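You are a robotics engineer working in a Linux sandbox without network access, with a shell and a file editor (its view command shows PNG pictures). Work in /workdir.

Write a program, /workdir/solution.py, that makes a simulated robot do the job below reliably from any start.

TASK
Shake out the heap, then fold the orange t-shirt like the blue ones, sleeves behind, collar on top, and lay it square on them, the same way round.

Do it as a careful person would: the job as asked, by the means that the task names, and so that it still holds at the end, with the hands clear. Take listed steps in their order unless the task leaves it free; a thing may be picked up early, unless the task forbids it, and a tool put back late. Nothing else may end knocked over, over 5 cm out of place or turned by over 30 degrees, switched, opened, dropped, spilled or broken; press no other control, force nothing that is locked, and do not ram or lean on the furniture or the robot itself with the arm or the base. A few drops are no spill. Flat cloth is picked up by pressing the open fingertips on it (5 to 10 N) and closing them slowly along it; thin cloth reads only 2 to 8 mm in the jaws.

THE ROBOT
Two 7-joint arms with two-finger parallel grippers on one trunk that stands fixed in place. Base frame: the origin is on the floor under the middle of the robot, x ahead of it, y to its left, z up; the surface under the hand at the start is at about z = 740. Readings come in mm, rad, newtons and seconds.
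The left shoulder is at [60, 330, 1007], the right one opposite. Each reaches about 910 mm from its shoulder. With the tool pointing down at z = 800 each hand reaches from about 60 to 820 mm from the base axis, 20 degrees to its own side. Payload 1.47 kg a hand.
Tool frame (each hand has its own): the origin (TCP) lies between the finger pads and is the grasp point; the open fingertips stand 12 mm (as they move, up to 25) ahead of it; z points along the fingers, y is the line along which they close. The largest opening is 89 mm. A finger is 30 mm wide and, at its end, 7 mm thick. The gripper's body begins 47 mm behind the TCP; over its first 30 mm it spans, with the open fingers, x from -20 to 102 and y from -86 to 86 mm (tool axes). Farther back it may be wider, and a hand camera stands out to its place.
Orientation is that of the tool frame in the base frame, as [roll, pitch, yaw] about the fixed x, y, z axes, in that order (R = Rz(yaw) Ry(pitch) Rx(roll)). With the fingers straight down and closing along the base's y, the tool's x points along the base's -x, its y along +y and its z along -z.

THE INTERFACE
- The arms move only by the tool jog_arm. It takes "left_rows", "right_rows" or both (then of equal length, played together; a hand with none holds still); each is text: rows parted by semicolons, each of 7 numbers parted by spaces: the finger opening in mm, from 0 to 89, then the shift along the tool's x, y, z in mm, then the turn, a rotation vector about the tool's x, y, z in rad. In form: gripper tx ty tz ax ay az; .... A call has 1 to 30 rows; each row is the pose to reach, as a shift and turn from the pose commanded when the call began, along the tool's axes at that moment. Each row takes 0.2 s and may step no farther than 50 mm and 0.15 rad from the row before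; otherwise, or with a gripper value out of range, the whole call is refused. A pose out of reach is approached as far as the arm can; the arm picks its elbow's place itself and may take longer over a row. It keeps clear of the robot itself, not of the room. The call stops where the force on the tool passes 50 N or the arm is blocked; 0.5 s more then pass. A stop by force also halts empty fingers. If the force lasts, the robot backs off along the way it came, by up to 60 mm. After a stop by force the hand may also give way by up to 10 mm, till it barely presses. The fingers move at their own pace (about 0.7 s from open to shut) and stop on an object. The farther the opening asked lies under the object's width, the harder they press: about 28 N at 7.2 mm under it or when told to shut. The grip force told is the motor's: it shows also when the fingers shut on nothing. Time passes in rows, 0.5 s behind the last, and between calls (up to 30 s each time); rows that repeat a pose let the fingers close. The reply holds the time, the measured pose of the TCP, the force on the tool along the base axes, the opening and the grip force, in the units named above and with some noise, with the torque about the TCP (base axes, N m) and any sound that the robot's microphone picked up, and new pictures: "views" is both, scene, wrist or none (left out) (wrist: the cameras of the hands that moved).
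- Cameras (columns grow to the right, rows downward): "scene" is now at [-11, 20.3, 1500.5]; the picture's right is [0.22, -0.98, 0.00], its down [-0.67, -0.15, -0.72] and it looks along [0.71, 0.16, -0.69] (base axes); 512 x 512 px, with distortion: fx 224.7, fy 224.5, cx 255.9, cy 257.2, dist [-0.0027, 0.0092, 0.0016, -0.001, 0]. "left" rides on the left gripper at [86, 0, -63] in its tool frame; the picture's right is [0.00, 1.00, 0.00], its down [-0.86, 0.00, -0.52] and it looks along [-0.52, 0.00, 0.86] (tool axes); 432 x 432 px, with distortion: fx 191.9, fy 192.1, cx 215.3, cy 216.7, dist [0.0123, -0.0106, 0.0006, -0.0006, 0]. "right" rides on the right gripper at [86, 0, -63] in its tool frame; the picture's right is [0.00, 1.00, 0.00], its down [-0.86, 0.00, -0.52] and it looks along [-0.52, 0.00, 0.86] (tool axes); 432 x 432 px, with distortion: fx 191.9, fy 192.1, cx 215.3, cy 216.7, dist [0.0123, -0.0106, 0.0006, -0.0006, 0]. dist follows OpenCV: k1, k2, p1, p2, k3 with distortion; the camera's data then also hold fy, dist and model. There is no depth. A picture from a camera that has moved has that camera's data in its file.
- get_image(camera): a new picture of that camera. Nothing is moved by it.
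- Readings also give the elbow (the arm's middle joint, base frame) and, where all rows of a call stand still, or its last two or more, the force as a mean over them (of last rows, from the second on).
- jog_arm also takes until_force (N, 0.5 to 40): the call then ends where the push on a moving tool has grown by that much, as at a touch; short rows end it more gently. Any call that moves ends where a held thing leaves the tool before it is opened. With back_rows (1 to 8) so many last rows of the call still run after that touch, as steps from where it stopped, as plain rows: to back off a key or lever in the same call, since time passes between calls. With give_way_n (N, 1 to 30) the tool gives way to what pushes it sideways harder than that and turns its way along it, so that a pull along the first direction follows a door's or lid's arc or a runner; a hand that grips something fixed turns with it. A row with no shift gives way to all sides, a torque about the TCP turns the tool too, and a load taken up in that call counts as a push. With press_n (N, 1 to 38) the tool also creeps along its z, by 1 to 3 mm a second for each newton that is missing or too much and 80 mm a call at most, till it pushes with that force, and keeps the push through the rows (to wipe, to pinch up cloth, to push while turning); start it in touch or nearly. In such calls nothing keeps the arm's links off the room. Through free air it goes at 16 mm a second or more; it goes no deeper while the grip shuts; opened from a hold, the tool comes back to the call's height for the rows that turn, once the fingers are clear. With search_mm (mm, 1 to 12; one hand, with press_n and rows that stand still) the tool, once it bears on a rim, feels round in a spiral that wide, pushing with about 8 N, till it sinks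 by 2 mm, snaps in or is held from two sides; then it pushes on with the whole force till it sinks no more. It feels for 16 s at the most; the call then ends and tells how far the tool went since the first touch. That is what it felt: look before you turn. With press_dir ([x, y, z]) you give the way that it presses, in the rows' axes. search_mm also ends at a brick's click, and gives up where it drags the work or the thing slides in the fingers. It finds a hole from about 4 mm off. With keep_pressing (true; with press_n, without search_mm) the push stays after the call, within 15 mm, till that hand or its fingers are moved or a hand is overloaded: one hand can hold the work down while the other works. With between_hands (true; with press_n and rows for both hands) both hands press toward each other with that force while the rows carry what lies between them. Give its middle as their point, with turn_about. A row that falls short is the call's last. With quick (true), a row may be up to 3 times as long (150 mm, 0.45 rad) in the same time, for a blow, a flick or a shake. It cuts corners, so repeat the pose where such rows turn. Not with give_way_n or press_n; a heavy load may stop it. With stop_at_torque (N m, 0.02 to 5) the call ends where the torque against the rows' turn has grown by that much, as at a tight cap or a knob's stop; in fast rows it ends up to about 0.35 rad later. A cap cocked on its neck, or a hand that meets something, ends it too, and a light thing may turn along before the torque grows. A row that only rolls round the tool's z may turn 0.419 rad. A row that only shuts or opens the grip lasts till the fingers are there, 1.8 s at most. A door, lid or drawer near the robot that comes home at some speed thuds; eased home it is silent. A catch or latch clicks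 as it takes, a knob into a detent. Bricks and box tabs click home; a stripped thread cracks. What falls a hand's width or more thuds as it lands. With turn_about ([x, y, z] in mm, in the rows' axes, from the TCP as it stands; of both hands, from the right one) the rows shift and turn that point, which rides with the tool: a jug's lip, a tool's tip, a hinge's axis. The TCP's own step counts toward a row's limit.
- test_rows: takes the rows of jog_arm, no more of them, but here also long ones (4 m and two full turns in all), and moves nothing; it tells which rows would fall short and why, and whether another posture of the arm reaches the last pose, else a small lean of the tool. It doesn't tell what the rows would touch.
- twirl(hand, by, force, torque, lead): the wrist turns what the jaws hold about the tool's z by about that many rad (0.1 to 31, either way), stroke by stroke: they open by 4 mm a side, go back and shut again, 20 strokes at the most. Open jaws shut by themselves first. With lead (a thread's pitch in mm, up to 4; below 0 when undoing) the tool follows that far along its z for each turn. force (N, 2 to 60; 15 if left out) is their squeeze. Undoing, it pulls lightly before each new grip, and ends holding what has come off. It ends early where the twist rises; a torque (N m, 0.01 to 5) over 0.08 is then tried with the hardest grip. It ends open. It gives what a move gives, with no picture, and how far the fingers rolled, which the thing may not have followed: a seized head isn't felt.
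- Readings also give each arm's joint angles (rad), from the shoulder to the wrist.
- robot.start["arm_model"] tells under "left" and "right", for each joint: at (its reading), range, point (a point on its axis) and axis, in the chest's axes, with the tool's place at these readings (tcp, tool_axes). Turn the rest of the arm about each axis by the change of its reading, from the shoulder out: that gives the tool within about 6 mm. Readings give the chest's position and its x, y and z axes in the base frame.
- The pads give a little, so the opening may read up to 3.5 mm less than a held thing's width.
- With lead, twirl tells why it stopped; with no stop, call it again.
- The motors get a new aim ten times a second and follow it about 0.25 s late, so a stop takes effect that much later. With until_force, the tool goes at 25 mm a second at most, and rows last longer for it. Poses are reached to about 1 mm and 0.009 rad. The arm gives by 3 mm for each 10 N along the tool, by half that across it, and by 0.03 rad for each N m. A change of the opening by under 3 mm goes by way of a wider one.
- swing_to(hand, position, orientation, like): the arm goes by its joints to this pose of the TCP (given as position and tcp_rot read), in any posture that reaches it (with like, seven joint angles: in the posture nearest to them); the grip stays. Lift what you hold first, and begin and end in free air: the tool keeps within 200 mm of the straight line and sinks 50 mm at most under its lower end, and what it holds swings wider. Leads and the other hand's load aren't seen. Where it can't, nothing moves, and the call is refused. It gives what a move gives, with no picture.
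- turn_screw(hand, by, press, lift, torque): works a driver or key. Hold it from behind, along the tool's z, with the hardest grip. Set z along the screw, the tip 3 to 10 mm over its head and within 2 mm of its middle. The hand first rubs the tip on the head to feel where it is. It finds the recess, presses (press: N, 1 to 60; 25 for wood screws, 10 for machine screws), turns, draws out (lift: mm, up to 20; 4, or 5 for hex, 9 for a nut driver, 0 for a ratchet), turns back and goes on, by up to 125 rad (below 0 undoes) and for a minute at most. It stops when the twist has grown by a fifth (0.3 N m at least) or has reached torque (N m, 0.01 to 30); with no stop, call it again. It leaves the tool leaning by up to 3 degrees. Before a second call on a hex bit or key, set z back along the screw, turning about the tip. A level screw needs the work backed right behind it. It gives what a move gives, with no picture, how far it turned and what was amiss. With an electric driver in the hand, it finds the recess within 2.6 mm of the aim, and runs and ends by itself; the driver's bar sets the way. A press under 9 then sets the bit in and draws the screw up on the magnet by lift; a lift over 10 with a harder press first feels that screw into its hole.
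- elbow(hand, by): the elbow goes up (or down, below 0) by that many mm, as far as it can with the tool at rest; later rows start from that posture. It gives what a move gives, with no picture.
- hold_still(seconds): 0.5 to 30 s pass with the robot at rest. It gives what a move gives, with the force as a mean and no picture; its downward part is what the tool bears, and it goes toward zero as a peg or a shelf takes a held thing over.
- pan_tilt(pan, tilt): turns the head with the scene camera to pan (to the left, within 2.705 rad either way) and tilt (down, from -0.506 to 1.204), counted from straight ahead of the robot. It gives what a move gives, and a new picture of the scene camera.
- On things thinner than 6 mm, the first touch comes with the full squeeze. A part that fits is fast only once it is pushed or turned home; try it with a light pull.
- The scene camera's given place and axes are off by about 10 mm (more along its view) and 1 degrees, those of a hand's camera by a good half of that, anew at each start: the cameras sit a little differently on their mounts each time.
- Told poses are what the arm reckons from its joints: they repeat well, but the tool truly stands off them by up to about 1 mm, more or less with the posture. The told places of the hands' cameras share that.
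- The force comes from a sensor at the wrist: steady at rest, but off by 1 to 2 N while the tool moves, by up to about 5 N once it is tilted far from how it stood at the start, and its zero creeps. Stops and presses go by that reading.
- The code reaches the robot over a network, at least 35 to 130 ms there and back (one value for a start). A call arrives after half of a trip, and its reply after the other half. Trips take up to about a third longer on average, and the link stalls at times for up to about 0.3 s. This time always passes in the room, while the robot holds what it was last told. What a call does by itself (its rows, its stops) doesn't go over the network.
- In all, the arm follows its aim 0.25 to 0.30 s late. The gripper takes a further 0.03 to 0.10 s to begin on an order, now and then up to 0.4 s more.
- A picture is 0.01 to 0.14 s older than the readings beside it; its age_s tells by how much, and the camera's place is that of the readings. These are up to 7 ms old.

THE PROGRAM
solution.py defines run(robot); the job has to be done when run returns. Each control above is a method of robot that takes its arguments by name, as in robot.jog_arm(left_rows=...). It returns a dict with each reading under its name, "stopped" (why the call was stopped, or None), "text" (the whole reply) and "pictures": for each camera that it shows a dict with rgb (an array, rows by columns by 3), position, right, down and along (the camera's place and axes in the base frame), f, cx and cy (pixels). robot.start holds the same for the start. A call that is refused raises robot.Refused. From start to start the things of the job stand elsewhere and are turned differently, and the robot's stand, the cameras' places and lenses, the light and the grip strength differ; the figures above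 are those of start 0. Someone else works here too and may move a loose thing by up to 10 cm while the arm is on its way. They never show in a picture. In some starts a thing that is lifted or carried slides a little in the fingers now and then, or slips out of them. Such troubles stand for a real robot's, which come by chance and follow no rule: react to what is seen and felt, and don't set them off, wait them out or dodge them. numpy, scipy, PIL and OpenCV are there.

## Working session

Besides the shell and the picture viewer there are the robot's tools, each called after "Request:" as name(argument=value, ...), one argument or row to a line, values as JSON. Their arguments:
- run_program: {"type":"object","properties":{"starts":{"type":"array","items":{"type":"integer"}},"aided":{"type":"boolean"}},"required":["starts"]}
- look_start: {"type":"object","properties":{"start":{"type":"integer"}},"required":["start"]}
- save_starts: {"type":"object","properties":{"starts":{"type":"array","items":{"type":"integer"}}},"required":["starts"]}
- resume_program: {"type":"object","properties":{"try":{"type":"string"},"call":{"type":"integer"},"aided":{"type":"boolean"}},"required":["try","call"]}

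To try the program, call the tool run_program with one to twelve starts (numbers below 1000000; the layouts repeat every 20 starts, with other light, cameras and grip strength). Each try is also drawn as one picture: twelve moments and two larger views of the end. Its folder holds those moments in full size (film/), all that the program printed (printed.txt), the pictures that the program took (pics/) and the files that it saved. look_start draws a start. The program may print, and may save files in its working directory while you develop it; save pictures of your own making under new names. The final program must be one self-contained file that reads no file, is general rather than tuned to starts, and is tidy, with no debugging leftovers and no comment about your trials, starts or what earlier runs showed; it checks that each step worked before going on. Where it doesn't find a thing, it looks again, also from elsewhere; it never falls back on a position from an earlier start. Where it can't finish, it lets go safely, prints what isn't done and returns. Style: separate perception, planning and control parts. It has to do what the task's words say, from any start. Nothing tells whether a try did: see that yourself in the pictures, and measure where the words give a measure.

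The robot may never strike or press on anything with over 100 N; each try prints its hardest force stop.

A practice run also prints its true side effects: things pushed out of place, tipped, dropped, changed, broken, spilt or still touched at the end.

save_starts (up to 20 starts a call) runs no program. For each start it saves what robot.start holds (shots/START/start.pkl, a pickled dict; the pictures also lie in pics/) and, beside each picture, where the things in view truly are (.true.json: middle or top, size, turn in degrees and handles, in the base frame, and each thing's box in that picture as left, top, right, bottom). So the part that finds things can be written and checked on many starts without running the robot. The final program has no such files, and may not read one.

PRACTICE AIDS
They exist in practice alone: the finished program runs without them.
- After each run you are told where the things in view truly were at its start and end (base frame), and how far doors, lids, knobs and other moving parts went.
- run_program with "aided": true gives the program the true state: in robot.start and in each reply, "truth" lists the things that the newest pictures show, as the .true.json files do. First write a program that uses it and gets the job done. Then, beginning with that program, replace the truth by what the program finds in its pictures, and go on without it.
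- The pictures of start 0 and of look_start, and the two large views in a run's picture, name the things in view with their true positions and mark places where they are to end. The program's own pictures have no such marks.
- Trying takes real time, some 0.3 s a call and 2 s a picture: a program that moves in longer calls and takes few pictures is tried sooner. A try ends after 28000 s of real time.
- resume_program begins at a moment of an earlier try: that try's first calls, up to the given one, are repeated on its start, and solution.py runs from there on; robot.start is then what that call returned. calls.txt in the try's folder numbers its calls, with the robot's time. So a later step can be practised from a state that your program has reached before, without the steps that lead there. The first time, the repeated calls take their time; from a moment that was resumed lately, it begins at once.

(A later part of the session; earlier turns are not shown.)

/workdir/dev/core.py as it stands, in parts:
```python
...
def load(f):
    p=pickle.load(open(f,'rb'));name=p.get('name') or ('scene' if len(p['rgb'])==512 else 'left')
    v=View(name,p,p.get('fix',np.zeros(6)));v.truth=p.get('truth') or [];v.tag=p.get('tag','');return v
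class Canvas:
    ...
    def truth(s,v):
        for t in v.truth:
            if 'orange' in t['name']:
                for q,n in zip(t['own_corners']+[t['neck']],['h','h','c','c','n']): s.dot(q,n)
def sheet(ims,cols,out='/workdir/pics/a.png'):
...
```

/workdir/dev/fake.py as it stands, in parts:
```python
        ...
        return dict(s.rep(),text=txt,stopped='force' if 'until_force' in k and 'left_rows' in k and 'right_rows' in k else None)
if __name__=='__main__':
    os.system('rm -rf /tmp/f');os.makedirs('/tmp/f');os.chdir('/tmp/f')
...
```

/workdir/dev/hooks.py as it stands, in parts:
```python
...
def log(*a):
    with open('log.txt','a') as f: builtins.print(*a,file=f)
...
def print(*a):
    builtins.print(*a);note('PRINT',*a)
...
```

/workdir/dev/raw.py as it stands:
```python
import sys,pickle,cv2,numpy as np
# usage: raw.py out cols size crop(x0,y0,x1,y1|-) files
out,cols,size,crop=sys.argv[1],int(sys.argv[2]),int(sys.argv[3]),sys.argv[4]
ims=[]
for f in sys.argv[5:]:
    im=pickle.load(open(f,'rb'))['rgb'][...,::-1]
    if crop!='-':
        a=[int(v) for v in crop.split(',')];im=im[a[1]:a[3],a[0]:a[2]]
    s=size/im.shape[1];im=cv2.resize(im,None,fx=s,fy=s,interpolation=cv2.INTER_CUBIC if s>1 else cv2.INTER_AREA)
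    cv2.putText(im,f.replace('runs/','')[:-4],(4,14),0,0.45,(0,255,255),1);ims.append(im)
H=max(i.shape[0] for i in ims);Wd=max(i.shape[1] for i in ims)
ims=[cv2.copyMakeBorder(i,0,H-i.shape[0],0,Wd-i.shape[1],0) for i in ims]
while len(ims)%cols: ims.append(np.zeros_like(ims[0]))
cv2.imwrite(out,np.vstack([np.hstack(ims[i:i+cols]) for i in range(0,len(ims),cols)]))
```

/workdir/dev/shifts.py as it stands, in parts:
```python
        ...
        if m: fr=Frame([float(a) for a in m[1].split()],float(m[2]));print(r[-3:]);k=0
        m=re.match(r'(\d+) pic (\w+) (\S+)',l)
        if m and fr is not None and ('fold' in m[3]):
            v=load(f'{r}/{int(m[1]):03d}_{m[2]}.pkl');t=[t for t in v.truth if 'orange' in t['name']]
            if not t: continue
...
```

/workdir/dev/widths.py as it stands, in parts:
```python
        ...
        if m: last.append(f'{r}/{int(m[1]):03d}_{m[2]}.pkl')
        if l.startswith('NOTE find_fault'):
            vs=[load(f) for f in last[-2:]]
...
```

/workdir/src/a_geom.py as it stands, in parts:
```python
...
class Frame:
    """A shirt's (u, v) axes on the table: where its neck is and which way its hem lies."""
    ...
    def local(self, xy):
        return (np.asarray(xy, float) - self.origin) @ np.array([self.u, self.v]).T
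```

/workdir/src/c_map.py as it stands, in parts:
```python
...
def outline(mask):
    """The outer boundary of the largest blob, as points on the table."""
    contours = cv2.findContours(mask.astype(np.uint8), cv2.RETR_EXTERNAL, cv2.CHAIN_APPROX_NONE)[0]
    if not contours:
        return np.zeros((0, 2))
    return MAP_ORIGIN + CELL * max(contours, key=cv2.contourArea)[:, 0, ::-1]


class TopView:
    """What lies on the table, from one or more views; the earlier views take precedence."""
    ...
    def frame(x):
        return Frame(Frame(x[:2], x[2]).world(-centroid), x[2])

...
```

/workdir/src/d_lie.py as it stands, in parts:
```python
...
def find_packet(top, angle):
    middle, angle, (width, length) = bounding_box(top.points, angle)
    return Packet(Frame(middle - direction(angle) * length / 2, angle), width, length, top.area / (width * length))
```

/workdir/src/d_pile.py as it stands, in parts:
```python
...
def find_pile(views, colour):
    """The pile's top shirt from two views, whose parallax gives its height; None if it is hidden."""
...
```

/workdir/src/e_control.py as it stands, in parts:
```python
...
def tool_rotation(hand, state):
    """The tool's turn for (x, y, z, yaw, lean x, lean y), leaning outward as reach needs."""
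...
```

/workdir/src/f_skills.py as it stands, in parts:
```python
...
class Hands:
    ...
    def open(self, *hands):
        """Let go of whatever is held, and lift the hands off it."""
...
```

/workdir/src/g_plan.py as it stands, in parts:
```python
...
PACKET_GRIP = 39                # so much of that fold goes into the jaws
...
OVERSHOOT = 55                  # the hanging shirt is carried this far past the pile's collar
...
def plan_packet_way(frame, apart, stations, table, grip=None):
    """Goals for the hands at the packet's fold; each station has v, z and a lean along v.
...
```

```bash
cd /workdir; cat src/e_control.py; for r in runs/053_*; do echo == $r; grep -E "lay_on_pile|  off" $r/log.txt | grep -B1 -A1 -E "lay_on_pile" | grep -v "^--" | cut -c1-250; done | head -120
```

```text
# ---------------------------------------------------------------------------------------
# Control: the arms
# ---------------------------------------------------------------------------------------

TIP = 25.0                      # the shut fingertips stand this far ahead of the TCP
WRIST_TO_TIP = 271.6
SHOULDERS = {hand: np.array([60.0, 330.0 * SIDE[hand], 1007.0]) for hand in HANDS}
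DOWNWARD = Rotation.from_matrix(np.diag([-1.0, 1.0, -1.0]))

Goal = namedtuple('Goal', 'tip yaw grip lean', defaults=(None,) * 4)
Goal.__doc__ = """Where the fingertips go; `lean` is the way and angle that they point off straight down.

What is left out stays as it is, but a new place without a lean means an upright hand.
"""


def pointing(lean):
    angle = np.linalg.norm(lean)
    return np.r_[np.asarray(lean) * np.sinc(angle / np.pi), -np.cos(angle)]


def stretch(hand, tip, axis):
    """How far the arm is stretched with the tool along `axis`, as a share of its reach."""
    wrist = np.asarray(tip) - WRIST_TO_TIP * axis - SHOULDERS[hand]
    along = wrist @ axis
    return np.hypot(np.linalg.norm(wrist - along * axis) - 76, along) / 632


def tool_rotation(hand, state):
    """The tool's turn for (x, y, z, yaw, lean x, lean y), leaning outward as reach needs."""
    wanted = Rotation.from_rotvec([state[5], -state[4], 0]) * Rotation.from_euler('z', state[3]) * DOWNWARD
    axis = wanted.apply([0, 0, 1.0])
    if stretch(hand, state[:3], axis) < 1:
        return wanted
    hinge = at(-perp(unit(state[:2] - SHOULDERS[hand][:2])), 0)
    angles = np.arange(0, 1.7, 0.01)[:, None]
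    axes = (axis * np.cos(angles) + np.cross(hinge, axis) * np.sin(angles)
            + hinge * (hinge @ axis) * (1 - np.cos(angles)))
    needs = np.array([stretch(hand, state[:3], leant) for leant in axes])
    least = np.argmax(needs < 1) if needs.min() < 1 else needs.argmin()
    return Rotation.from_rotvec(hinge * angles[least]) * wanted


def lean_of(rotation):
    axis = rotation.apply([0, 0, 1.0])
    return unit(axis[:2]) * np.arccos(np.clip(-axis[2], -1, 1))


class Arms:
    """Moves both hands along lists of goals and keeps the latest readings."""

    def __init__(self, robot):
        self.robot, self.readings = robot, dict(robot.start)
        self.grip = {hand: round(self.width(hand)) if self.width(hand) > 20 else 0 for hand in HANDS}
        self.state, self.rotation = {}, {}
        for hand in HANDS:
            self.adopt(hand, SIDE[hand] * (self.readings[hand + '_joint angles'][6] + 2.6))

    def width(self, hand):
        return self.readings[hand + '_width']

    def force(self, hand):
        return np.array(self.readings[hand + '_ft_force'])

    def turn(self, hand):
        return Rotation.from_euler('xyz', self.readings[hand + '_tcp_rot'])

    def tip(self, hand):
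        return np.array(self.readings[hand + '_position']) + self.turn(hand).apply([0, 0, TIP])

    def adopt(self, hand, yaw_near):
        """Take the measured pose as the commanded one."""
        rotation = self.rotation[hand] = self.turn(hand)
        lean = lean_of(rotation)
        yaw = heading((Rotation.from_rotvec([-lean[1], lean[0], 0]) * rotation).apply([-1.0, 0, 0]))
        self.state[hand] = np.r_[self.tip(hand), yaw_near + wrap(yaw - yaw_near), lean]

    def aim(self, hand, state, goal):
        """The state that a goal leads to."""
        state = state.copy()
        if goal.tip is not None:
            state[:3], state[4:] = goal.tip, 0
        if goal.yaw is not None:
            state[3] = goal.yaw
        if goal.lean is not None:
            state[4:] = goal.lean
        return state

    def path(self, goals, step, turn):
        """Rows of (state, rotation, grip) for each hand, played together."""
        state, rotation, grip = dict(self.state), dict(self.rotation), dict(self.grip)
        rows = {hand: [] for hand in goals}
        for leg in range(max(map(len, goals.values()))):
            ends, turns, cost = {}, {}, 1e-9
            for hand, way in goals.items():
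                goal = way[min(leg, len(way) - 1)]
                ends[hand] = self.aim(hand, state[hand], goal)
                grip[hand] = grip[hand] if goal.grip is None else goal.grip
                length = distance(ends[hand][:3], state[hand][:3])
                keys = Rotation.concatenate([rotation[hand]] + [
                    tool_rotation(hand, between) for between in np.linspace(state[hand], ends[hand], 9)[1:]])
                turns[hand] = Slerp(np.linspace(0, 1, 9), keys)
                cost = np.maximum(cost, (keys[:-1].inv() * keys[1:]).magnitude() / turn)
                cost = np.maximum(cost, length / 8 / step)
            total = np.r_[0, np.cumsum(cost)]
            count = max(1, int(np.ceil(total[-1] - 1e-4)))
            for share in np.interp(np.arange(1, count + 1) / count * total[-1], total, np.linspace(0, 1, 9)):
                for hand in goals:
                    rotation[hand] = turns[hand](share)
                    rows[hand].append((state[hand] + (ends[hand] - state[hand]) * share, rotation[hand], grip[hand]))
            state = ends
        return rows

    def row_text(self, hand, rows):
        back = self.rotation[hand].inv()
        start = self.state[hand][:3] - self.rotation[hand].apply([0, 0, TIP])
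        numbers = [[grip, *back.apply(state[:3] - rotation.apply([0, 0, TIP]) - start),
                    *(back * rotation).as_rotvec()] for state, rotation, grip in rows]
        return '; '.join(' '.join(f'{n:.4f}' for n in row) for row in numbers)

    def is_off(self, hand):
        return (distance(self.state[hand][:3], self.tip(hand)) > 6
                or (self.rotation[hand].inv() * self.turn(hand)).magnitude() > 0.04)

    def move(self, goals, step=45.0, **options):
        """Follow the goals of each hand at `step` mm a row; tells whether all were reached."""
        if step > 45:
            options['quick'] = True
        rows = self.path(goals, step, 0.36 if step > 45 else 0.125)
        for first in range(0, len(next(iter(rows.values()))), 30):
            part = {hand: way[first:first + 30] for hand, way in rows.items()}
            texts = {hand + '_rows': self.row_text(hand, way) for hand, way in part.items()}
            self.readings.update(self.robot.jog_arm(**texts, **options))
            stopped = self.readings['stopped']
            for hand, way in part.items():
                state, self.rotation[hand], self.grip[hand] = way[-1]
                self.state[hand] = state.copy()
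                if 'press_n' in options:
                    give = 0.3 * abs(self.force(hand)[2]) * self.rotation[hand].apply([0, 0, 1.0])
                    self.state[hand][:3] = self.tip(hand) + give
            if not stopped and any(map(self.is_off, part)):
                self.readings.update(self.robot.hold_still(seconds=0.5))
            astray = [hand for hand in part if stopped or self.is_off(hand)]
            for hand in astray:
                self.adopt(hand, self.state[hand][3])
            if astray:
                return False
        return True

    def reach(self, goals, step=45.0):
        """Move, and go for the last goals once more if they were missed in free air."""
        if not self.move(goals, step) and all(np.linalg.norm(self.force(hand)) < 8 for hand in goals):
            self.move({hand: way[-1:] for hand, way in goals.items()}, min(step, 45))
        return all(distance(self.tip(hand), way[-1].tip) < 15 for hand, way in goals.items())

    def swing(self, hand, goal, like):
        """Go by the joints to an upright pose, in the posture nearest to `like`."""
        rotation = Rotation.from_euler('z', goal.yaw) * DOWNWARD
        try:
            self.readings.update(self.robot.swing_to(
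                hand=hand, position=(goal.tip - rotation.apply([0, 0, TIP])).tolist(),
                orientation=rotation.as_euler('xyz').tolist(), like=like))
        except self.robot.Refused:
            return
        self.adopt(hand, goal.yaw)


== runs/053_start200
  off right [-0.6  6.2 -5.6] [-3.6 -4.   2.3]
136 [1266s sim 208.9] reach/lay_on_pile/stack l:[748, -208, 995] w5.9 F[0.6, 0.0, -0.8] j[ 0.7  1.   0.1  0.8 -1.   0.6  0.3] r:[808, -350, 993] w6.3 F[-1.7, 1.2, -1.3] j[-0.3  0.7  0.1  1.1  0.5  1.   0.8]
137 [1332s sim 212.8] reach/lay_on_pile/stack l:[509, -310, 800] w6.3 F[2.2, 1.2, 4.2] j[ 0.8  1.1  0.4  0.9 -0.7  1.   0.2] r:[566, -453, 799] w6.3 F[0.1, 1.1, 0.6] j[-0.4  0.4  0.1  2.1  0.5  0.8  0.4]
138 [1361s sim 214.9] lay_on_pile/stack/run l:[448, -335, 789] w23.8 F[0.4, 0.3, -0.3] j[ 0.8  1.1  0.5  0.9 -0.5  1.   0.1] r:[507, -478, 791] w23.8 F[0.3, 0.2, -0.6] j[-0.3  0.4 -0.1  2.   0.2  1.   0.6]
139 [1371s sim 216.7] open/lay_on_pile/stack l:[448, -335, 897] w39.6 F[0.4, 0.3, 0.1] j[ 0.8  1.   0.6  0.9 -0.5  1.1  0. ] r:[508, -477, 899] w39.6 F[0.4, 0.0, -0.1] j[-0.3  0.2 -0.1  1.9  0.2  1.2  0.7]
== runs/053_start201
  off right [1.  5.1 3.2] [-8.9 -3.8  4.8]
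205 [2040s sim 338.1] reach/lay_on_pile/stack l:[754, -202, 984] w6.5 F[0.8, -0.6, -0.4] j[ 0.7  1.   0.   0.9 -0.8  0.5  0.1] r:[802, -346, 978] w7.2 F[0.1, -0.1, 0.2] j[-0.2  0.6  0.   1.3  0.6  0.9  0.8]
206 [2086s sim 342.0] reach/lay_on_pile/stack l:[518, -282, 800] w6.5 F[1.8, -0.3, 1.7] j[ 0.8  1.   0.2  1.1 -0.6  0.8  0. ] r:[566, -426, 799] w7.6 F[2.3, 0.4, 3.4] j[-0.3  0.3 -0.   2.1  0.6  0.7  0.5]
207 [2105s sim 344.1] lay_on_pile/stack/run l:[457, -302, 792] w24.4 F[0.2, -0.7, -0.9] j[ 0.7  1.   0.4  1.1 -0.4  0.9 -0.1] r:[505, -446, 791] w23.6 F[0.4, 0.2, 0.8] j[-0.3  0.3 -0.1  2.1  0.3  0.9  0.7]
208 [2109s sim 346.5] open/lay_on_pile/stack l:[457, -301, 899] w39.6 F[0.4, -0.5, -0.7] j[ 0.8  0.9  0.4  1.  -0.3  1.1 -0.1] r:[505, -445, 898] w39.6 F[0.2, 0.0, 0.3] j[-0.3  0.1 -0.1  2.   0.2  1.2  0.8]
== runs/053_start203
  off right [ 3.8 -0.5  4.8] [10.6  4.  -3. ]
141 [1301s sim 211.8] reach/lay_on_pile/stack l:[724, -200, 993] w6.9 F[0.0, -0.1, -0.2] j[ 0.7  0.9  0.2  0.8 -1.   0.8  0.2] r:[794, -338, 988] w6.9 F[-2.4, -0.6, 0.9] j[-0.2  0.6  0.   1.2  0.6  1.   0.7]
142 [1359s sim 215.6] reach/lay_on_pile/stack l:[494, -316, 801] w7.1 F[1.7, 0.5, 3.1] j[ 0.9  1.1  0.4  0.9 -0.7  1.   0.2] r:[564, -454, 796] w7.1 F[0.3, 0.5, 4.7] j[-0.3  0.4 -0.1  2.   0.6  0.8  0.3]
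143 [1392s sim 217.6] lay_on_pile/stack/run l:[436, -346, 791] w24.4 F[0.1, -0.1, 0.3] j[ 0.8  1.2  0.5  0.9 -0.6  1.   0.2] r:[506, -483, 787] w23.9 F[-1.3, -0.5, 0.2] j[-0.2  0.4 -0.2  2.   0.3  1.   0.5]
  off right [2.2 1.2 6.4] [ 7.1 -3.   2. ]
144 [1394s sim 218.6] lay_on_pile/stack/run l:[436, -345, 791] w24.4 F[0.2, -0.1, 0.1] j[ 0.8  1.1  0.5  0.9 -0.6  1.   0.2] r:[506, -483, 787] w23.9 F[-1.0, -0.2, 0.4] j[-0.2  0.4 -0.2  2.   0.3  1.   0.5]
  off right [2.1 1.2 6.3] [ 6.4 -3.   3. ]
145 [1408s sim 221.2] open/lay_on_pile/stack l:[435, -345, 897] w40.5 F[0.2, -0.1, 0.4] j[ 0.8  1.   0.6  0.9 -0.5  1.1  0.1] r:[506, -483, 900] w40.0 F[-1.2, -0.1, 0.4] j[-0.2  0.2 -0.2  1.9  0.2  1.3  0.6]
  off left [ 4.9 -0.3  6. ] [-0.4 -1.2  5.9]
  off left [ 3.1 -3.3  4.1] [-1.6  2.  -3.4]
291 [2567s sim 455.1] reach/lay_on_pile/stack l:[728, -201, 997] w6.9 F[0.4, -0.5, -0.5] j[ 0.7  0.9  0.2  0.9 -1.   0.7  0.3] r:[794, -338, 994] w7.1 F[-2.5, -0.2, 1.0] j[ 0.1  0.7 -0.5  1.2  1.   1.2  0.6]
292 [2615s sim 459.1] reach/lay_on_pile/stack l:[495, -316, 800] w7.1 F[1.3, 0.4, 2.5] j[ 0.9  1.1  0.4  0.9 -0.8  1.   0.2] r:[559, -452, 800] w7.1 F[-1.1, 0.6, 1.6] j[ 0.2  0.4 -0.7  2.   0.8  1.   0.2]
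293 [2635s sim 461.1] lay_on_pile/stack/run l:[437, -343, 792] w23.9 F[0.6, -0.4, -0.2] j[ 0.8  1.1  0.6  0.9 -0.6  1.   0.2] r:[501, -479, 794] w23.9 F[-0.6, -0.1, 0.3] j[ 0.3  0.5 -0.8  2.   0.5  1.1  0.4]
294 [2640s sim 462.9] open/lay_on_pile/stack l:[436, -344, 896] w40.0 F[0.3, -0.4, 0.4] j[ 0.8  1.   0.6  0.9 -0.5  1.1  0.1] r:[501, -479, 899] w40.0 F[-1.1, -0.2, 0.2] j[ 0.4  0.3 -0.8  1.9  0.4  1.3  0.5]
== runs/053_start207
  off right [ 1.4  6.2 -0.5] [ 0.  10.7 -1.7]
140 [1337s sim 221.5] reach/lay_on_pile/stack l:[641, -313, 996] w6.0 F[0.1, -0.3, -0.2] j[ 0.8  1.   0.2  0.8 -1.   0.7  0.1] r:[665, -453, 996] w6.7 F[-0.6, -0.2, 0.6] j[-0.1  0.2 -0.3  1.9  0.8  0.8  0.6]
141 [1391s sim 225.3] reach/lay_on_pile/stack l:[383, -360, 798] w6.5 F[1.7, 0.0, 2.6] j[ 1.   1.   0.4  1.1 -0.8  0.9  0.2] r:[407, -499, 799] w7.2 F[0.5, 0.4, 1.6] j[-0.2 -0.1 -0.4  2.6  0.6  0.6  0.3]
142 [1421s sim 228.2] lay_on_pile/stack/run l:[319, -371, 788] w24.5 F[0.1, 0.4, 0.3] j[ 0.9  1.1  0.6  1.1 -0.6  0.9  0.1] r:[344, -511, 789] w24.0 F[0.0, -0.1, 0.6] j[-0.3 -0.1 -0.3  2.7  0.   0.6  0.8]
  off left [0.8 0.3 5.9] [-0.4 -2.  -0.6]
143 [1422s sim 229.2] lay_on_pile/stack/run l:[319, -371, 788] w24.5 F[0.2, 0.4, 0.1] j[ 0.9  1.1  0.6  1.1 -0.6  0.9  0.1] r:[344, -511, 789] w24.0 F[0.0, -0.2, 0.6] j[-0.3 -0.1 -0.3  2.7  0.   0.6  0.8]
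144 [1431s sim 231.0] open/lay_on_pile/stack l:[319, -371, 895] w40.3 F[0.3, 0.4, 0.3] j[ 0.9  1.   0.6  0.9 -0.5  1.1  0. ] r:[343, -511, 898] w40.1 F[-0.5, 0.1, 0.5] j[-0.3 -0.4 -0.3  2.5 -0.1  1.   0.9]
  off left [1.1 5.3 4.6] [ 1.6 -2.  -1.2]
  off right [1.7 6.1 0.6] [ 5.  -7.9 -0.3]
315 [2885s sim 519.1] reach/lay_on_pile/stack l:[643, -312, 1001] w6.0 F[0.3, -0.5, 0.1] j[ 0.9  1.   0.1  0.8 -0.9  0.7  0.1] r:[666, -456, 1000] w4.1 F[-0.8, 0.0, 1.1] j[-0.1  0.2 -0.3  1.8  0.8  0.9  0.6]
316 [2919s sim 523.1] reach/lay_on_pile/stack l:[381, -357, 799] w6.0 F[1.4, -0.3, 1.9] j[ 1.   1.   0.3  1.1 -0.6  0.8  0.1] r:[404, -501, 799] w4.1 F[0.3, 1.2, 2.4] j[-0.2 -0.1 -0.4  2.6  0.5  0.5  0.4]
317 [2934s sim 525.1] lay_on_pile/stack/run l:[318, -367, 791] w24.0 F[-0.1, -0.2, 0.4] j[ 0.9  1.   0.5  1.1 -0.5  0.9  0. ] r:[340, -512, 789] w24.0 F[-1.0, 0.3, 0.6] j[-0.3 -0.1 -0.3  2.7 -0.   0.6  0.8]
318 [2943s sim 527.3] open/lay_on_pile/stack l:[317, -369, 897] w40.1 F[0.1, 0.1, 1.1] j[ 0.9  0.9  0.5  1.  -0.4  1.1 -0. ] r:[340, -512, 898] w40.1 F[-0.8, 0.1, 0.4] j[-0.3 -0.4 -0.3  2.5 -0.1  1.   0.9]
== runs/053_start210
  off right [ 2.4 -1.8  5.9] [-10.3   7.7   4.8]
291 [2788s sim 494.1] reach/lay_on_pile/stack l:[744, -215, 989] w6.0 F[-0.3, -0.7, -0.4] j[ 0.7  1.  -0.   0.9 -0.7  0.5 -0.1] r:[778, -360, 989] w6.8 F[-0.4, 2.4, 0.9] j[ 0.2  0.5 -0.4  1.4  0.9  0.9  0.7]
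292 [2825s sim 498.0] reach/lay_on_pile/stack l:[495, -275, 797] w6.5 F[1.8, -0.2, 3.4] j[ 0.9  0.9  0.2  1.3 -0.5  0.7 -0. ] r:[526, -420, 800] w6.8 F[0.2, 2.1, 1.4] j[ 0.2  0.2 -0.5  2.3  0.8  0.7  0.4]
293 [2844s sim 500.0] lay_on_pile/stack/run l:[431, -290, 787] w23.7 F[0.0, -0.2, 0.2] j[ 0.8  0.9  0.4  1.3 -0.3  0.8 -0.2] r:[463, -435, 792] w23.9 F[-0.8, 0.0, -0.1] j[ 0.3  0.2 -0.6  2.3  0.4  0.9  0.7]
294 [2850s sim 502.4] open/lay_on_pile/stack l:[430, -291, 894] w39.5 F[0.0, -0.1, 0.3] j[ 0.8  0.8  0.4  1.2 -0.3  1.  -0.2] r:[463, -434, 900] w40.0 F[-0.5, 0.1, -0.2] j[ 0.3 -0.  -0.7  2.2  0.2  1.1  0.9]
== runs/053_start213
  off right [ 4.6 -0.7  5.4] [ 5.6 -0.  -5. ]
193 [1884s sim 315.6] reach/lay_on_pile/stack l:[783, -165, 991] w6.8 F[0.1, 0.2, -0.7] j[ 0.7  1.  -0.   0.9 -0.7  0.5 -0.1] r:[825, -299, 987] w6.5 F[-0.3, 0.4, -1.3] j[-0.2  0.7  0.3  1.2  0.4  0.8  1. ]
194 [1932s sim 319.5] reach/lay_on_pile/stack l:[538, -238, 799] w6.8 F[1.4, 0.2, 0.8] j[ 0.8  0.9  0.2  1.3 -0.5  0.7 -0.1] r:[579, -372, 800] w6.8 F[1.4, 0.5, 1.9] j[-0.4  0.3  0.2  2.2  0.5  0.6  0.7]
195 [1955s sim 321.5] lay_on_pile/stack/run l:[476, -256, 791] w23.8 F[0.5, 0.4, -0.2] j[ 0.7  0.9  0.4  1.3 -0.3  0.8 -0.2] r:[517, -391, 791] w24.1 F[0.0, -0.2, -0.5] j[-0.3  0.3  0.1  2.1  0.2  0.9  0.9]
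196 [1961s sim 324.0] open/lay_on_pile/stack l:[476, -256, 897] w39.6 F[0.5, 0.0, -0.1] j[ 0.7  0.8  0.4  1.2 -0.2  1.  -0.2] r:[517, -391, 895] w40.0 F[-0.1, 0.0, -0.8] j[-0.3  0.1  0.1  2.   0.2  1.1  0.9]
== runs/053_start214
  off left [1.1 0.6 6. ] [ 7.1 -6.6  0.7]
187 [1770s sim 291.5] reach/lay_on_pile/stack l:[727, -231, 991] w6.0 F[0.5, 0.2, 0.4] j[ 0.8  1.   0.1  0.8 -1.   0.6  0.3] r:[786, -373, 987] w6.7 F[0.4, 0.9, 0.5] j[ 0.1  0.6 -0.5  1.2  0.9  1.1  0.6]
188 [1816s sim 295.3] reach/lay_on_pile/stack l:[491, -330, 799] w6.5 F[1.8, 1.0, 3.7] j[ 0.9  1.1  0.3  0.8 -0.7  0.9  0.2] r:[548, -474, 800] w7.2 F[1.6, 1.1, 2.6] j[ 0.1  0.4 -0.6  2.1  0.8  0.9  0.2]
189 [1841s sim 297.3] lay_on_pile/stack/run l:[432, -355, 789] w24.5 F[0.2, 0.4, 0.4] j[ 0.8  1.2  0.5  0.9 -0.5  0.9  0.1] r:[488, -497, 790] w24.5 F[0.9, 0.6, 0.5] j[ 0.3  0.4 -0.7  2.1  0.5  0.9  0.4]
190 [1853s sim 299.0] open/lay_on_pile/stack l:[431, -355, 896] w40.3 F[0.7, 0.1, -0.1] j[ 0.8  1.   0.5  0.9 -0.5  1.   0.1] r:[489, -497, 900] w40.3 F[0.6, 0.8, 0.2] j[ 0.4  0.2 -0.8  2.   0.2  1.1  0.6]
  off left [4.2 0.1 4.5] [-0.6  0.  -2. ]
== runs/053_start215
  off right [1.4 6.1 0. ] [-3.6 11.6 -3. ]
154 [1389s sim 239.8] reach/lay_on_pile/stack l:[719, -241, 995] w6.5 F[0.3, 0.0, -0.4] j[ 0.8  1.   0.1  0.8 -1.   0.6  0.3] r:[773, -374, 989] w8.1 F[-0.1, 0.5, -0.5] j[-0.2  0.5 -0.1  1.4  0.7  1.   0.6]
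155 [1450s sim 243.8] reach/lay_on_pile/stack l:[476, -338, 800] w6.8 F[1.5, 0.3, 3.8] j[ 0.9  1.1  0.3  0.9 -0.7  0.9  0.2] r:[531, -472, 797] w8.4 F[1.6, 1.8, 4.3] j[-0.3  0.3 -0.2  2.1  0.6  0.8  0.3]
156 [1486s sim 245.8] lay_on_pile/stack/run l:[416, -361, 789] w23.6 F[-0.4, 0.0, 0.1] j[ 0.8  1.1  0.5  0.9 -0.5  0.9  0.1] r:[470, -496, 787] w23.6 F[0.0, 0.0, 0.5] j[-0.2  0.3 -0.3  2.1  0.3  0.9  0.5]
157 [1506s sim 248.5] open/lay_on_pile/stack l:[415, -361, 896] w39.7 F[-0.1, 0.4, 0.3] j[ 0.8  1.   0.6  0.9 -0.5  1.   0.1] r:[470, -496, 894] w39.7 F[-0.1, -0.1, 0.2] j[-0.2  0.1 -0.3  2.   0.2  1.2  0.6]
  off right [1.1 1.9 5.8] [ 2.9 -3.5 -2.9]
158 [1506s sim 249.6] open/lay_on_pile/stack l:[415, -361, 896] w39.7 F[-0.1, 0.4, 0.5] j[ 0.8  1.   0.6  0.9 -0.5  1.   0.1] r:[470, -496, 894] w39.7 F[0.0, 0.0, 0.1] j[-0.2  0.1 -0.3  2.   0.2  1.2  0.6]
  off right [1.2 1.9 6. ] [ 2.9 -3.5 -2.9]
== runs/053_start216
  off right [ 3.7 -3.4  4.7] [ 0.6 -2.   0.2]
190 [1813s sim 314.1] reach/lay_on_pile/stack l:[723, -235, 995] w7.4 F[1.4, -0.8, -0.7] j[ 0.6  1.   0.3  0.8 -0.9  0.6 -0.2] r:[737, -395, 991] w8.2 F[-0.7, -0.1, -0.3] j[-0.1  0.3 -0.1  1.7  0.7  0.7  0.8]
191 [1864s sim 317.9] reach/lay_on_pile/stack l:[464, -260, 801] w8.2 F[2.1, -0.6, 2.5] j[ 0.6  0.8  0.5  1.5 -0.8  0.7  0. ] r:[479, -421, 800] w8.2 F[0.9, 0.0, 2.3] j[-0.1  0.  -0.2  2.5  0.7  0.6  0.5]
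192 [1895s sim 320.0] lay_on_pile/stack/run l:[400, -266, 793] w24.2 F[0.1, -0.3, 0.1] j[ 0.5  0.9  0.7  1.5 -0.6  0.8 -0.1] r:[414, -427, 791] w24.2 F[-0.4, -0.7, 0.1] j[-0.2  0.  -0.2  2.5  0.3  0.8  0.8]
193 [1910s sim 322.4] open/lay_on_pile/stack l:[400, -267, 898] w40.2 F[0.3, -0.2, 0.3] j[ 0.5  0.7  0.8  1.4 -0.5  1.  -0.2] r:[415, -427, 895] w40.2 F[-0.6, -0.5, -0.1] j[-0.2 -0.2 -0.2  2.4  0.2  1.1  1. ]
  off right [ 2.6 -0.2  6.2] [ 3.6  6.3 -1.4]
== runs/053_start218
  off right [  -1.2  212.4 -497.8] [ 60.7 366.5 -18.6]
278 [2454s sim 460.8] reach/lay_on_pile/stack l:[693, -274, 987] w8.8 F[2.0, -0.6, -0.2] j[ 0.7  1.   0.2  0.9 -0.4  0.5 -0.8] r:[652, -429, 990] w6.7 F[0.2, 0.0, 0.1] j[ 0.1  0.  -0.3  2.1  0.5  0.4  1.2]
279 [2492s sim 464.6] reach/lay_on_pile/stack l:[449, -209, 803] w9.2 F[2.8, -0.1, 3.1] j[ 0.7  0.6  0.3  1.8 -0.3  0.4 -0.7] r:[407, -364, 803] w7.1 F[1.3, -0.2, 0.9] j[ 0.1 -0.3 -0.3  2.9  0.5  0.2  1.2]
280 [2514s sim 466.6] lay_on_pile/stack/run l:[386, -193, 794] w23.9 F[1.0, 0.0, 0.1] j[ 0.5  0.6  0.5  1.8 -0.1  0.6 -0.8] r:[345, -348, 796] w23.9 F[0.2, -0.1, 0.3] j[ 0.  -0.4 -0.2  2.9  0.3  0.6  1.4]
281 [2525s sim 468.9] open/lay_on_pile/stack l:[386, -193, 897] w39.9 F[0.8, 0.0, 0.1] j[ 0.5  0.4  0.5  1.7 -0.   0.9 -0.8] r:[344, -348, 900] w39.9 F[0.2, -0.4, 0.2] j[-0.1 -0.6 -0.2  2.7  0.2  1.   1.5]
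== runs/053_start219
== runs/053_start222
150 [1302s sim 222.6] reach/lay_on_pile/stack l:[652, -320, 1000] w7.2 F[0.6, -0.5, -0.1] j[ 1.   1.  -0.2  0.8 -1.   0.6  0.8] r:[721, -455, 992] w7.5 F[-0.2, 1.3, 1.3] j[-0.2  0.5 -0.3  1.4  0.8  1.2  0.4]
151 [1357s sim 226.5] reach/lay_on_pile/stack l:[421, -437, 804] w7.2 F[1.4, -0.2, 1.6] j[ 1.1  1.2  0.1  0.8 -0.8  0.6  0.6] r:[489, -572, 801] w7.5 F[1.3, 0.9, 4.1] j[-0.2  0.1 -0.3  2.5  0.7  0.1 -0. ]
152 [1389s sim 228.8] lay_on_pile/stack/run l:[365, -465, 796] w24.4 F[0.1, 0.6, 0.2] j[ 1.   1.2  0.4  0.8 -0.6  0.5  0.4] r:[431, -602, 793] w23.7 F[0.5, -0.4, 1.4] j[ 0.2  0.1 -0.8  2.5 -0.2  0.3  0.7]
153 [1404s sim 230.8] open/lay_on_pile/stack l:[364, -466, 896] w40.4 F[0.2, 0.6, 0.2] j[ 1.   1.1  0.4  0.9 -0.6  0.6  0.4] r:[431, -602, 896] w39.6 F[0.5, -0.5, 1.1] j[ 0.2 -0.2 -0.8  2.4 -0.5  0.7  0.9]
```

```bash
cd /workdir/dev; cat > leans.py <<'E'
from core import *
import re
def show(name,fr,top,length,apart):
    half,hang=length/2,length-12;end=PACKET_GRIP+3-half
    st=[(half,hang+28,0.55),(half+OVERSHOOT-12,hang+22,0.6),(half+OVERSHOOT-12,hang-32,0.6),(half-38,hang-46,0.55),(half-0.52*hang,0.58*hang,0.45),(end+25,41,0.3),(end,22,0.28)]
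    g=plan_packet_way(fr,apart,[(v,top+u,l) for v,u,l in st],[300,1100,-690,510])
    s=''
    for q in g['left']:
        R=tool_rotation('left',np.r_[q.tip,q.yaw,q.lean]);M=R.as_matrix();z=M[:,2];y=M[:,1]
        roll=np.arcsin(z[:2]@fr.u);pitch=np.arctan2(z[:2]@fr.v,-z[2]);tw=np.arcsin(y[:2]@fr.u)
        s+=' %5.2f/%4.2f/%5.2f'%(roll,pitch,tw)
    print(name,'%5.2f'%fr.angle,s)
if __name__=='__main__':
  for r in sys.argv[1:]:
    for l in open(r+'/log.txt'):
        m=re.match(r'NOTE find_pile \[(.*?)\] (\S+) \[(.*?)\]',l)
        if m: p=m
        m=re.match(r'NOTE find_packet \[(.*?)\] (\S+) (\S+) (\S+)',l)
        if m: show(r[-7:].replace('art',''),Frame([float(a) for a in p[1].split()],float(p[2])),776,float(m[4]),155)
E
python3 leans.py ../runs/053_*
```

```text
t200  0.40  -0.51/0.83/-0.27 -0.53/0.97/-0.34 -0.50/0.91/-0.30 -0.41/0.70/-0.19 -0.33/0.50/-0.10 -0.26/0.31/-0.04 -0.25/0.29/-0.03
t201  0.32  -0.45/0.79/-0.22 -0.48/0.93/-0.29 -0.44/0.87/-0.25 -0.34/0.66/-0.14 -0.24/0.46/-0.06 -0.25/0.31/-0.04 -0.25/0.29/-0.03
t203  0.47  -0.48/0.76/-0.24 -0.49/0.85/-0.28 -0.44/0.80/-0.24 -0.38/0.66/-0.16 -0.32/0.49/-0.09 -0.26/0.31/-0.04 -0.26/0.29/-0.04
t203  0.45  -0.48/0.76/-0.24 -0.49/0.87/-0.28 -0.45/0.81/-0.24 -0.38/0.66/-0.16 -0.31/0.49/-0.09 -0.26/0.31/-0.04 -0.25/0.29/-0.03
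t207  0.18  -0.44/0.76/-0.21 -0.46/0.88/-0.26 -0.42/0.82/-0.22 -0.33/0.64/-0.13 -0.24/0.46/-0.06 -0.25/0.31/-0.04 -0.25/0.29/-0.03
t207  0.17  -0.45/0.78/-0.22 -0.47/0.90/-0.27 -0.43/0.84/-0.23 -0.34/0.65/-0.13 -0.24/0.46/-0.06 -0.25/0.31/-0.04 -0.25/0.29/-0.03
t210  0.23  -0.42/0.77/-0.20 -0.45/0.91/-0.26 -0.41/0.85/-0.22 -0.30/0.62/-0.11 -0.24/0.46/-0.06 -0.25/0.31/-0.04 -0.25/0.29/-0.03
t213  0.29  -0.40/0.76/-0.19 -0.44/0.91/-0.25 -0.40/0.85/-0.21 -0.29/0.62/-0.10 -0.24/0.46/-0.06 -0.25/0.31/-0.04 -0.25/0.29/-0.03
t214  0.40  -0.52/0.83/-0.28 -0.54/0.96/-0.34 -0.50/0.90/-0.30 -0.42/0.70/-0.19 -0.35/0.51/-0.11 -0.29/0.32/-0.05 -0.28/0.30/-0.05
t215  0.38  -0.51/0.81/-0.26 -0.52/0.93/-0.32 -0.48/0.88/-0.28 -0.41/0.69/-0.18 -0.33/0.50/-0.10 -0.27/0.31/-0.05 -0.26/0.29/-0.04
t216  0.10  -0.37/0.75/-0.17 -0.41/0.90/-0.23 -0.38/0.83/-0.19 -0.26/0.58/-0.08 -0.24/0.46/-0.06 -0.25/0.31/-0.04 -0.25/0.29/-0.03
t218 -0.26  -0.29/0.69/-0.11 -0.33/0.87/-0.16 -0.31/0.81/-0.14 -0.24/0.56/-0.07 -0.24/0.46/-0.06 -0.25/0.31/-0.04 -0.25/0.29/-0.03
t222  0.47  -0.70/0.92/-0.40 -0.69/1.06/-0.47 -0.65/0.99/-0.42 -0.63/0.81/-0.33 -0.61/0.59/-0.24 -0.61/0.36/-0.14 -0.62/0.33/-0.13
```

```bash
cd /workdir/dev; cat > cuffs.py <<'E'
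from core import *
import re
for r in sys.argv[1:]:
    last=[];pk=None
    for l in open(r+'/log.txt'):
        m=re.match(r'(\d+) pic (\w+)',l)
        if m: last.append(f'{r}/{int(m[1]):03d}_{m[2]}.pkl')
        if l.startswith('NOTE find_packet'):
            v=load(last[-1]);p=find_packet(TopView([v],752),0);t=[t for t in v.truth if 'orange' in t['name']][0]
            a=p.frame.local(np.array(t['own_corners']+[t['neck']])[:,:2])
        if l.startswith('NOTE find_fault'):
            vs=[load(f) for f in last[-2:]];p=find_pile(vs,is_orange);t=[t for t in vs[-1].truth if 'orange' in t['name']][0]
            b=p.frame.local(np.array(t['own_corners']+[t['neck']])[:,:2]);b[:,1]=p.length/2-b[:,1]
            print(last[-1][8:-10].replace('start',''),'w %3.0f fill %.3f pu %3.0f'%(p.width,cv2.contourArea(p.outline.astype(np.float32))/p.width/p.length,p.print[0]),' | '.join('%s %4.0f %3.0f>%4.0f %3.0f'%(n,*a[i],*b[i]) for n,i in (('Lc',3),('Rc',2),('Lh',0),('Rh',1),('n',4))))
E
python3 cuffs.py ../runs/053_* ../runs/045_* ../runs/036_*; cat rel.sh; cat e36.py; cat go.sh
```

```text
053_200/146 w 219 fill 0.880 pu   3 Lc  -25 108>  -0 126 | Rc  -10  79> -24  89 | Lh   56  22>  41  25 | Rh  -69  24> -54  31 | n    9   3>   7  -1
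053_201/215 w 190 fill 0.910 pu   3 Lc   37 128>  67 156 | Rc  -70 106> -55 146 | Lh   63   7>   9   8 | Rh  -62  12> -35  12 | n    7  10>   5  -1
053_203/152 w 223 fill 0.856 pu   3 Lc  -33 109>  39 165 | Rc   -3  76> -43 121 | Lh   61  32>  41  31 | Rh  -87  32> -46  30 | n    7   3>   2  -4
053_203/302 w 207 fill 0.876 pu -12 Lc    5  92>  53 159 | Rc  -17  83> -22 140 | Lh   73  21>   5  41 | Rh  -73  23> -59  28 | n   -4   8> -19   3
053_207/151 w 185 fill 0.903 pu  10 Lc  -46 104>  -2 147 | Rc   12  94> -44 132 | Lh   82  15>  50  15 | Rh  -46  21> -28  26 | n    8   8>   3  -2
053_207/325 w 220 fill 0.893 pu  26 Lc   48 113>  51 143 | Rc  -76 107>-104 104 | Lh   88  14>  36  11 | Rh  -66  42> -52  16 | n    5  32>  21  17
053_210/301 w 198 fill 0.901 pu  17 Lc    9  93>   2  95 | Rc   23 125> -31 162 | Lh   31  36>  13  34 | Rh  -71  35> -50  36 | n    7   6>   4   1
053_213/203 w 188 fill 0.905 pu  13 Lc  -48 102> -26  90 | Rc   23 105> -42 151 | Lh   77  14>  32  16 | Rh  -78  22> -49  22 | n    0   7>   7   2
053_214/198 w 219 fill 0.858 pu   8 Lc  -31 101>  35 132 | Rc  -10  85> -20 132 | Lh   57  22>  40  33 | Rh  -72  29> -55  37 | n    4   2>  -9  -1
053_215/165 w 208 fill 0.873 pu  -9 Lc  -19  92>  30 153 | Rc   40  98>  -7 145 | Lh   82  17>  40  26 | Rh  -51  24> -24  44 | n   -3   6> -24   3
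053_216/200 w 218 fill 0.898 pu -20 Lc  -16 120>  41 169 | Rc    1  75>  -4 105 | Lh   80  12>  21  36 | Rh  -73  19> -69  25 | n   -4   9> -19  12
053_218/288 w 211 fill 0.826 pu   6 Lc  102 122>  99 172 | Rc    7 116> -30 174 | Lh   76  15>  69  -6 | Rh  -95  23> -60  27 | n   14  29>  27  37
053_222/161 w 203 fill 0.893 pu   6 Lc  -36 112>   5 138 | Rc   -0  74>   3  85 | Lh   69  19>  44  28 | Rh  -65  36> -36  40 | n    6   3>   7  -0
045_184/160 w 225 fill 0.860 pu  -7 Lc  -40 125>  33 163 | Rc    8  86>  -7 124 | Lh   45  28>  22  42 | Rh  -85  16> -71  25 | n    5   9>  -5   9
045_185/147 w 221 fill 0.886 pu   4 Lc  -29 124>  12 129 | Rc   -5  85> -32 130 | Lh   29  26>  53  12 | Rh  -73  22> -69  29 | n   11   8>   7   5
045_186/146 w 217 fill 0.877 pu  -9 Lc    3 106>   8 112 | Rc    8  85>   2 115 | Lh   62  22>  35  26 | Rh  -76  27> -29  49 | n   -7   8> -10   5
045_187/146 w 225 fill 0.837 pu  -3 Lc  -22  94>  31 115 | Rc   24 113> -70 124 | Lh   43  26>  16  32 | Rh  -85  31> -72  45 | n   -2   3> -13   1
045_187/334 w 210 fill 0.877 pu   7 Lc  -10  99>  15 115 | Rc   16 132> -44 135 | Lh   83  21>  52  31 | Rh  -69  29> -50  36 | n    9   9>   0   3
045_188/170 w 208 fill 0.827 pu   4 Lc   43 105>  41 136 | Rc  -48  99> -56 152 | Lh   54  11>  39  14 | Rh  -71  65> -39  53 | n   -8  19>  -5  21
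045_188/335 w 213 fill 0.865 pu   1 Lc   -3 100>   2 116 | Rc  -54  98> -45 124 | Lh   77  21>  27  34 | Rh  -60  25> -30  22 | n    3  12>   5   7
045_189/249 w 233 fill 0.889 pu  -6 Lc   23  93>  23 115 | Rc   -8  85>   1  94 | Lh   38  35>  28  54 | Rh  -79  27> -73  35 | n   -0   1>  -3  10
045_190/218 w 233 fill 0.825 pu -27 Lc  -23 146>  86 150 | Rc   -6  82> -10  98 | Lh   40  28> -10  40 | Rh  -59  23> -55  43 | n   -8   6> -28  11
045_191/333 w 202 fill 0.879 pu   6 Lc  -45 108>   3 125 | Rc  -23  85> -15 112 | Lh   67  17>  43   6 | Rh  -52  27> -33  38 | n    3   9>  -2   4
045_192/250 w 213 fill 0.831 pu  -3 Lc   60 115>  42 153 | Rc  -38 118> -37 152 | Lh   50   9>  31   6 | Rh  -47  37> -12  28 | n    2  23>   1  23
045_197/156 w 228 fill 0.888 pu -22 Lc    9 105>  30 101 | Rc   16  91>  11  99 | Lh   74  24>  57  25 | Rh  -68  24> -65  30 | n  -23   8> -25   5
045_197/336 w 248 fill 0.850 pu  41 Lc   81 102>  75 135 | Rc   -3 114> -65 150 | Lh   61  17>  49  18 | Rh  -73  25> -16  37 | n    6   6>  18   3
045_199/203 w 227 fill 0.860 pu -11 Lc  -12  99>  24 133 | Rc    8 127>  -0 147 | Lh   76  10>  32  32 | Rh  -86  32> -69  44 | n  -11   2> -14   2
045_202/157 w 219 fill 0.864 pu  -7 Lc  -18 136>  -3 106 | Rc   -7  78> -16  89 | Lh   62  22>  41  29 | Rh  -66  32> -45  55 | n   -4   1> -15   2
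045_202/303 w 227 fill 0.839 pu  10 Lc  -24 112>  -1 119 | Rc   28 122> -39 146 | Lh   27  24>  29  16 | Rh  -81  30> -33  53 | n    1   6>   7   5
036_172/209 w 229 fill 0.914 pu   1 Lc   93  99>  77 130 | Rc  -18  87> -73  85 | Lh   69  16>  37  22 | Rh  -80  26> -50  18 | n  -15  12>   2   4
036_174/160 w 239 fill 0.847 pu  -1 Lc    4  92>  56 176 | Rc  -28  63> -52 102 | Lh   82  31>  53  64 | Rh  -99  22> -58  33 | n   -6   1>  -3   5
036_174/333 w 220 fill 0.904 pu  -1 Lc   75 106>  80 148 | Rc   -3 130> -67 125 | Lh   77  38>  39  55 | Rh  -75  35> -62  39 | n  -11  14>  -9  -0
036_175/223 w 247 fill 0.909 pu   0 Lc   95  63>  96 106 | Rc  -59 112> -87  63 | Lh   84  25>  49  44 | Rh  -51  40> -54  55 | n   10  13>  23   0
036_178/182 w 205 fill 0.917 pu -10 Lc   66 119>  59 141 | Rc  -45  97> -40 115 | Lh   86  19>  25  18 | Rh  -83  18> -49  18 | n    4  22> -11   9
036_179/268 w 210 fill 0.869 pu   3 Lc   72  90>  64 135 | Rc   20 108> -41 141 | Lh   91  11>  42  18 | Rh  -87   4> -53   6 | n    7  15>   2   6
036_183/330 w 231 fill 0.904 pu  -4 Lc   -4 107>  42 139 | Rc  -13  73> -16  98 | Lh   76  24>  25  41 | Rh  -95  20> -82  27 | n    5  13>  -9   1
cd /workdir; r=$(ls -d runs/0* | tail -1); date; cut -c1-250 $r/log.txt | sed 's/j\[[^]]*\]//g' | grep -E "lay_on|smooth|NOTE" | grep -vE "park|pic (left|right)" | cut -c1-190
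cd dev; python3 lays.py ../$r; cd ..
python3 dev/raw.py pics/a.png 6 300 100,0,320,330 $(ls $r/*_left.pkl | tail -n +3)
python3 - $r <<'P'
import sys;sys.path.insert(0,'/workdir/dev')
from core import *
a=cv2.imread('/workdir/pics/a.png')
ims=[]
for f in [f for f in sorted(glob.glob(sys.argv[1]+'/*_right.pkl')) if 'measure' in load(f).tag]:
    v=load(f);t=TopView([v],795);m=(t.points.max(0)+t.points.min(0))/2;R=175
    ims.append(Canvas(v,(m[0]-R,m[0]+R,m[1]-R,m[1]+R),0.8,795,f[5:]).im[:437,:437,::-1])
b=np.hstack(ims[-4:]);W=max(a.shape[1],b.shape[1])
cv2.imwrite('/workdir/pics/a.png',np.vstack([np.pad(x,((0,0),(0,W-x.shape[1]),(0,0))) for x in (a,b)]))
P
PILES={0:Pile(Frame((608.7,-345.2),0.468),215.7,238.3,776.2,np.array([3.8,-37.4]),None),
 1:Pile(Frame((572.7,-281.5),-0.038),214.5,238.3,775.9,np.array([6,-37.7]),None)}
_carry=Hands.carry
def carry(self,goals,step=45.0):
    _carry(self,goals,step)
    if len(goals)==2: self.view('left')
Hands.carry=carry
_open=Hands.open
def open_(self,*h):
    if len(h)==2: self.view('left')
    _open(self,*h)
Hands.open=open_
def run(robot):
    job=Job(robot);c=job.spot(is_blue).mean(0)
    job.pile=min(PILES.values(),key=lambda p:distance(p.frame.origin,c))
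    job.bring_pile_within_reach=lambda:None
    try: job.stack(Frame((390,80),0.03))
    except Setback as e: print(e)
cd /workdir; cat src/*.py dev/hooks.py dev/$1.py > solution.py; python3 -m pyflakes solution.py 2>/dev/null | head; python3 -c "import solution"; date
```

```bash
cd /workdir/dev; python3 cuffs.py ../runs/04[6-9]_* ../runs/05[0-2]_*; ls -d ../runs/04[6-9]_* ../runs/05[0-2]_*; cat hooks.py | head -60
```

```text
046_183/045 w 220 fill 0.876 pu  10 Lc    1  91>  29 135 | Rc  -22  78> -30 109 | Lh   57  23>  34  30 | Rh  -41  33> -31  18 | n   -1   7>   5   3
047_183/031 w 226 fill 0.865 pu  12 Lc    1  91>  -3 128 | Rc  -22  78> -44  97 | Lh   57  23>  44  32 | Rh  -41  33> -36  18 | n   -1   7>  13   7
048_183/032 w 222 fill 0.850 pu  10 Lc    1  91>   1 148 | Rc  -22  78> -36 115 | Lh   57  23>  33  42 | Rh  -41  33> -41  16 | n   -1   7>   5   3
049_183/032 w 218 fill 0.867 pu  16 Lc    1  91>  16 134 | Rc  -22  78> -52 101 | Lh   57  23>  14  56 | Rh  -41  33> -26  28 | n   -1   7>  11   1
050_183/032 w 237 fill 0.852 pu   2 Lc    1  91>  62 154 | Rc  -22  78> -50 114 | Lh   57  23>  14  56 | Rh  -41  33> -28  34 | n   -1   7> -15  -1
051_183/027 w 214 fill 0.851 pu  10 Lc    1  91>   4 158 | Rc  -22  78> -51 120 | Lh   57  23>  32  33 | Rh  -41  33> -22  34 | n   -1   7>  11   3
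052_183/032 w 235 fill 0.885 pu   5 Lc    1  91>  43 148 | Rc  -22  78> -40 104 | Lh   57  23>  31  38 | Rh  -41  33> -29  41 | n   -1   7>  -5   2
../runs/046_start183
../runs/047_start183
../runs/048_start183
../runs/049_start183
../runs/050_start183
../runs/051_start183
../runs/052_start183
import pickle, time, os, builtins
def log(*a):
    with open('log.txt','a') as f: builtins.print(*a,file=f)
np.set_printoptions(suppress=True,precision=1,linewidth=200)
STD=('time_s','left_','right_','chest','head','left joints','right joints','truth')
class Spy:
    def __init__(s,r): s.r=r; s.start=r.start; s.Refused=r.Refused; s.n=0; s.t0=time.time(); s.hands=None; s.tee=None; s.truth=None
    def __getattr__(s,name):
        f=getattr(s.r,name)
        def call(**k):
            rep=f(**k); s.n+=1
            import sys
            fr=sys._getframe(1);st=[]
            while fr and len(st)<4:
                if fr.f_code.co_name not in('move','view','glance','carry','<listcomp>','<dictcomp>','<genexpr>','g_','succeeds','attempt','<lambda>'): st.append(fr.f_code.co_name)
                if fr.f_code.co_name=='run': break
                fr=fr.f_back
            if name=='get_image':
                c=k['camera'];s.truth=rep.get('truth')
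                pickle.dump(dict(rep['pictures'][c],name=c,truth=rep.get('truth'),fix=s.hands.fixes[c] if s.hands else np.zeros(6),tag='/'.join(st)),open(f'{s.n:03d}_{c}.pkl','wb'))
                t=[t for t in rep.get('truth') or [] if 'orange' in t['name']]
                s.tee=t[0] if t else s.tee
                log(s.n,'pic',c,'/'.join(st[:3]),*([t[0]['own_corners'],t[0]['neck'],t[0]['lies_open']] if t else []))
            elif 'left_position' in rep:
                def tip(h): return np.round(np.array(rep[h+'_position'])+Rotation.from_euler('xyz',rep[h+'_tcp_rot']).apply([0,0,25])).astype(int).tolist()
                log(s.n,f"[{time.time()-s.t0:.0f}s sim {rep['time_s']:.1f}]",'/'.join(st[:3]),*[f"{h[0]}:{tip(h)} w{rep[h+'_width']} F{rep[h+'_ft_force']} j{np.array(rep[h+'_joint angles'])}" for h in HANDS if name!='jog_arm' or h+'_rows' in k],*[x[:140] for x in rep['text'].split('\n') if not x.startswith(STD)])
            else: log(s.n,name,rep['text'][:400])
            return rep
        return call
def dev_hands(robot,cached=True):
    spy=Spy(robot);hands=Hands(spy);spy.hands=hands
    pic=robot.get_image(camera='scene')['pictures']['scene'];spy.n+=1
    fn=f"/workdir/dev/cal/{pic['f']:.2f}_{pic['cx']:.2f}.pkl"
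    if cached and os.path.exists(fn): hands.fixes,hands.table=pickle.load(open(fn,'rb'))
    else:
        hands.calibrate()
        try: pickle.dump((hands.fixes,hands.table),open(fn,'wb'))
        except Exception as e: log('nosave',e)
    log('cal',hands.table,{k:np.r_[v[:3]*1000,v[3:]] for k,v in hands.fixes.items()})
    return hands
def note(*a): log('NOTE',*[round(float(x),3) if isinstance(x,float) else x for x in a])
CACHED=True
_init=Job.__init__
def _dev_init(self,robot):
    _init(self,robot);self.hands=dev_hands(robot,CACHED);self.arms=self.hands.arms
Job.__init__=_dev_init
def print(*a):
    builtins.print(*a);note('PRINT',*a)
def logged(name,fmt,owner=None):
    f=getattr(owner,name) if owner else globals()[name]
    def g_(*a,**k):
        r=f(*a,**k)
        try: note(name,*(fmt(r,*a) if r is not None else [None]))
        except Exception as e: note(name,'ERR',e)
        return r
    if owner: setattr(owner,name,g_)
    else: globals()[name]=g_
fr_=lambda f:(f.origin,float(f.angle))
logged('recognise',lambda r,top:(top.area,[(l.kind,np.round(l.corners).tolist()) for l in r]))
logged('plan_lift',lambda r,*a:r[:1])
```

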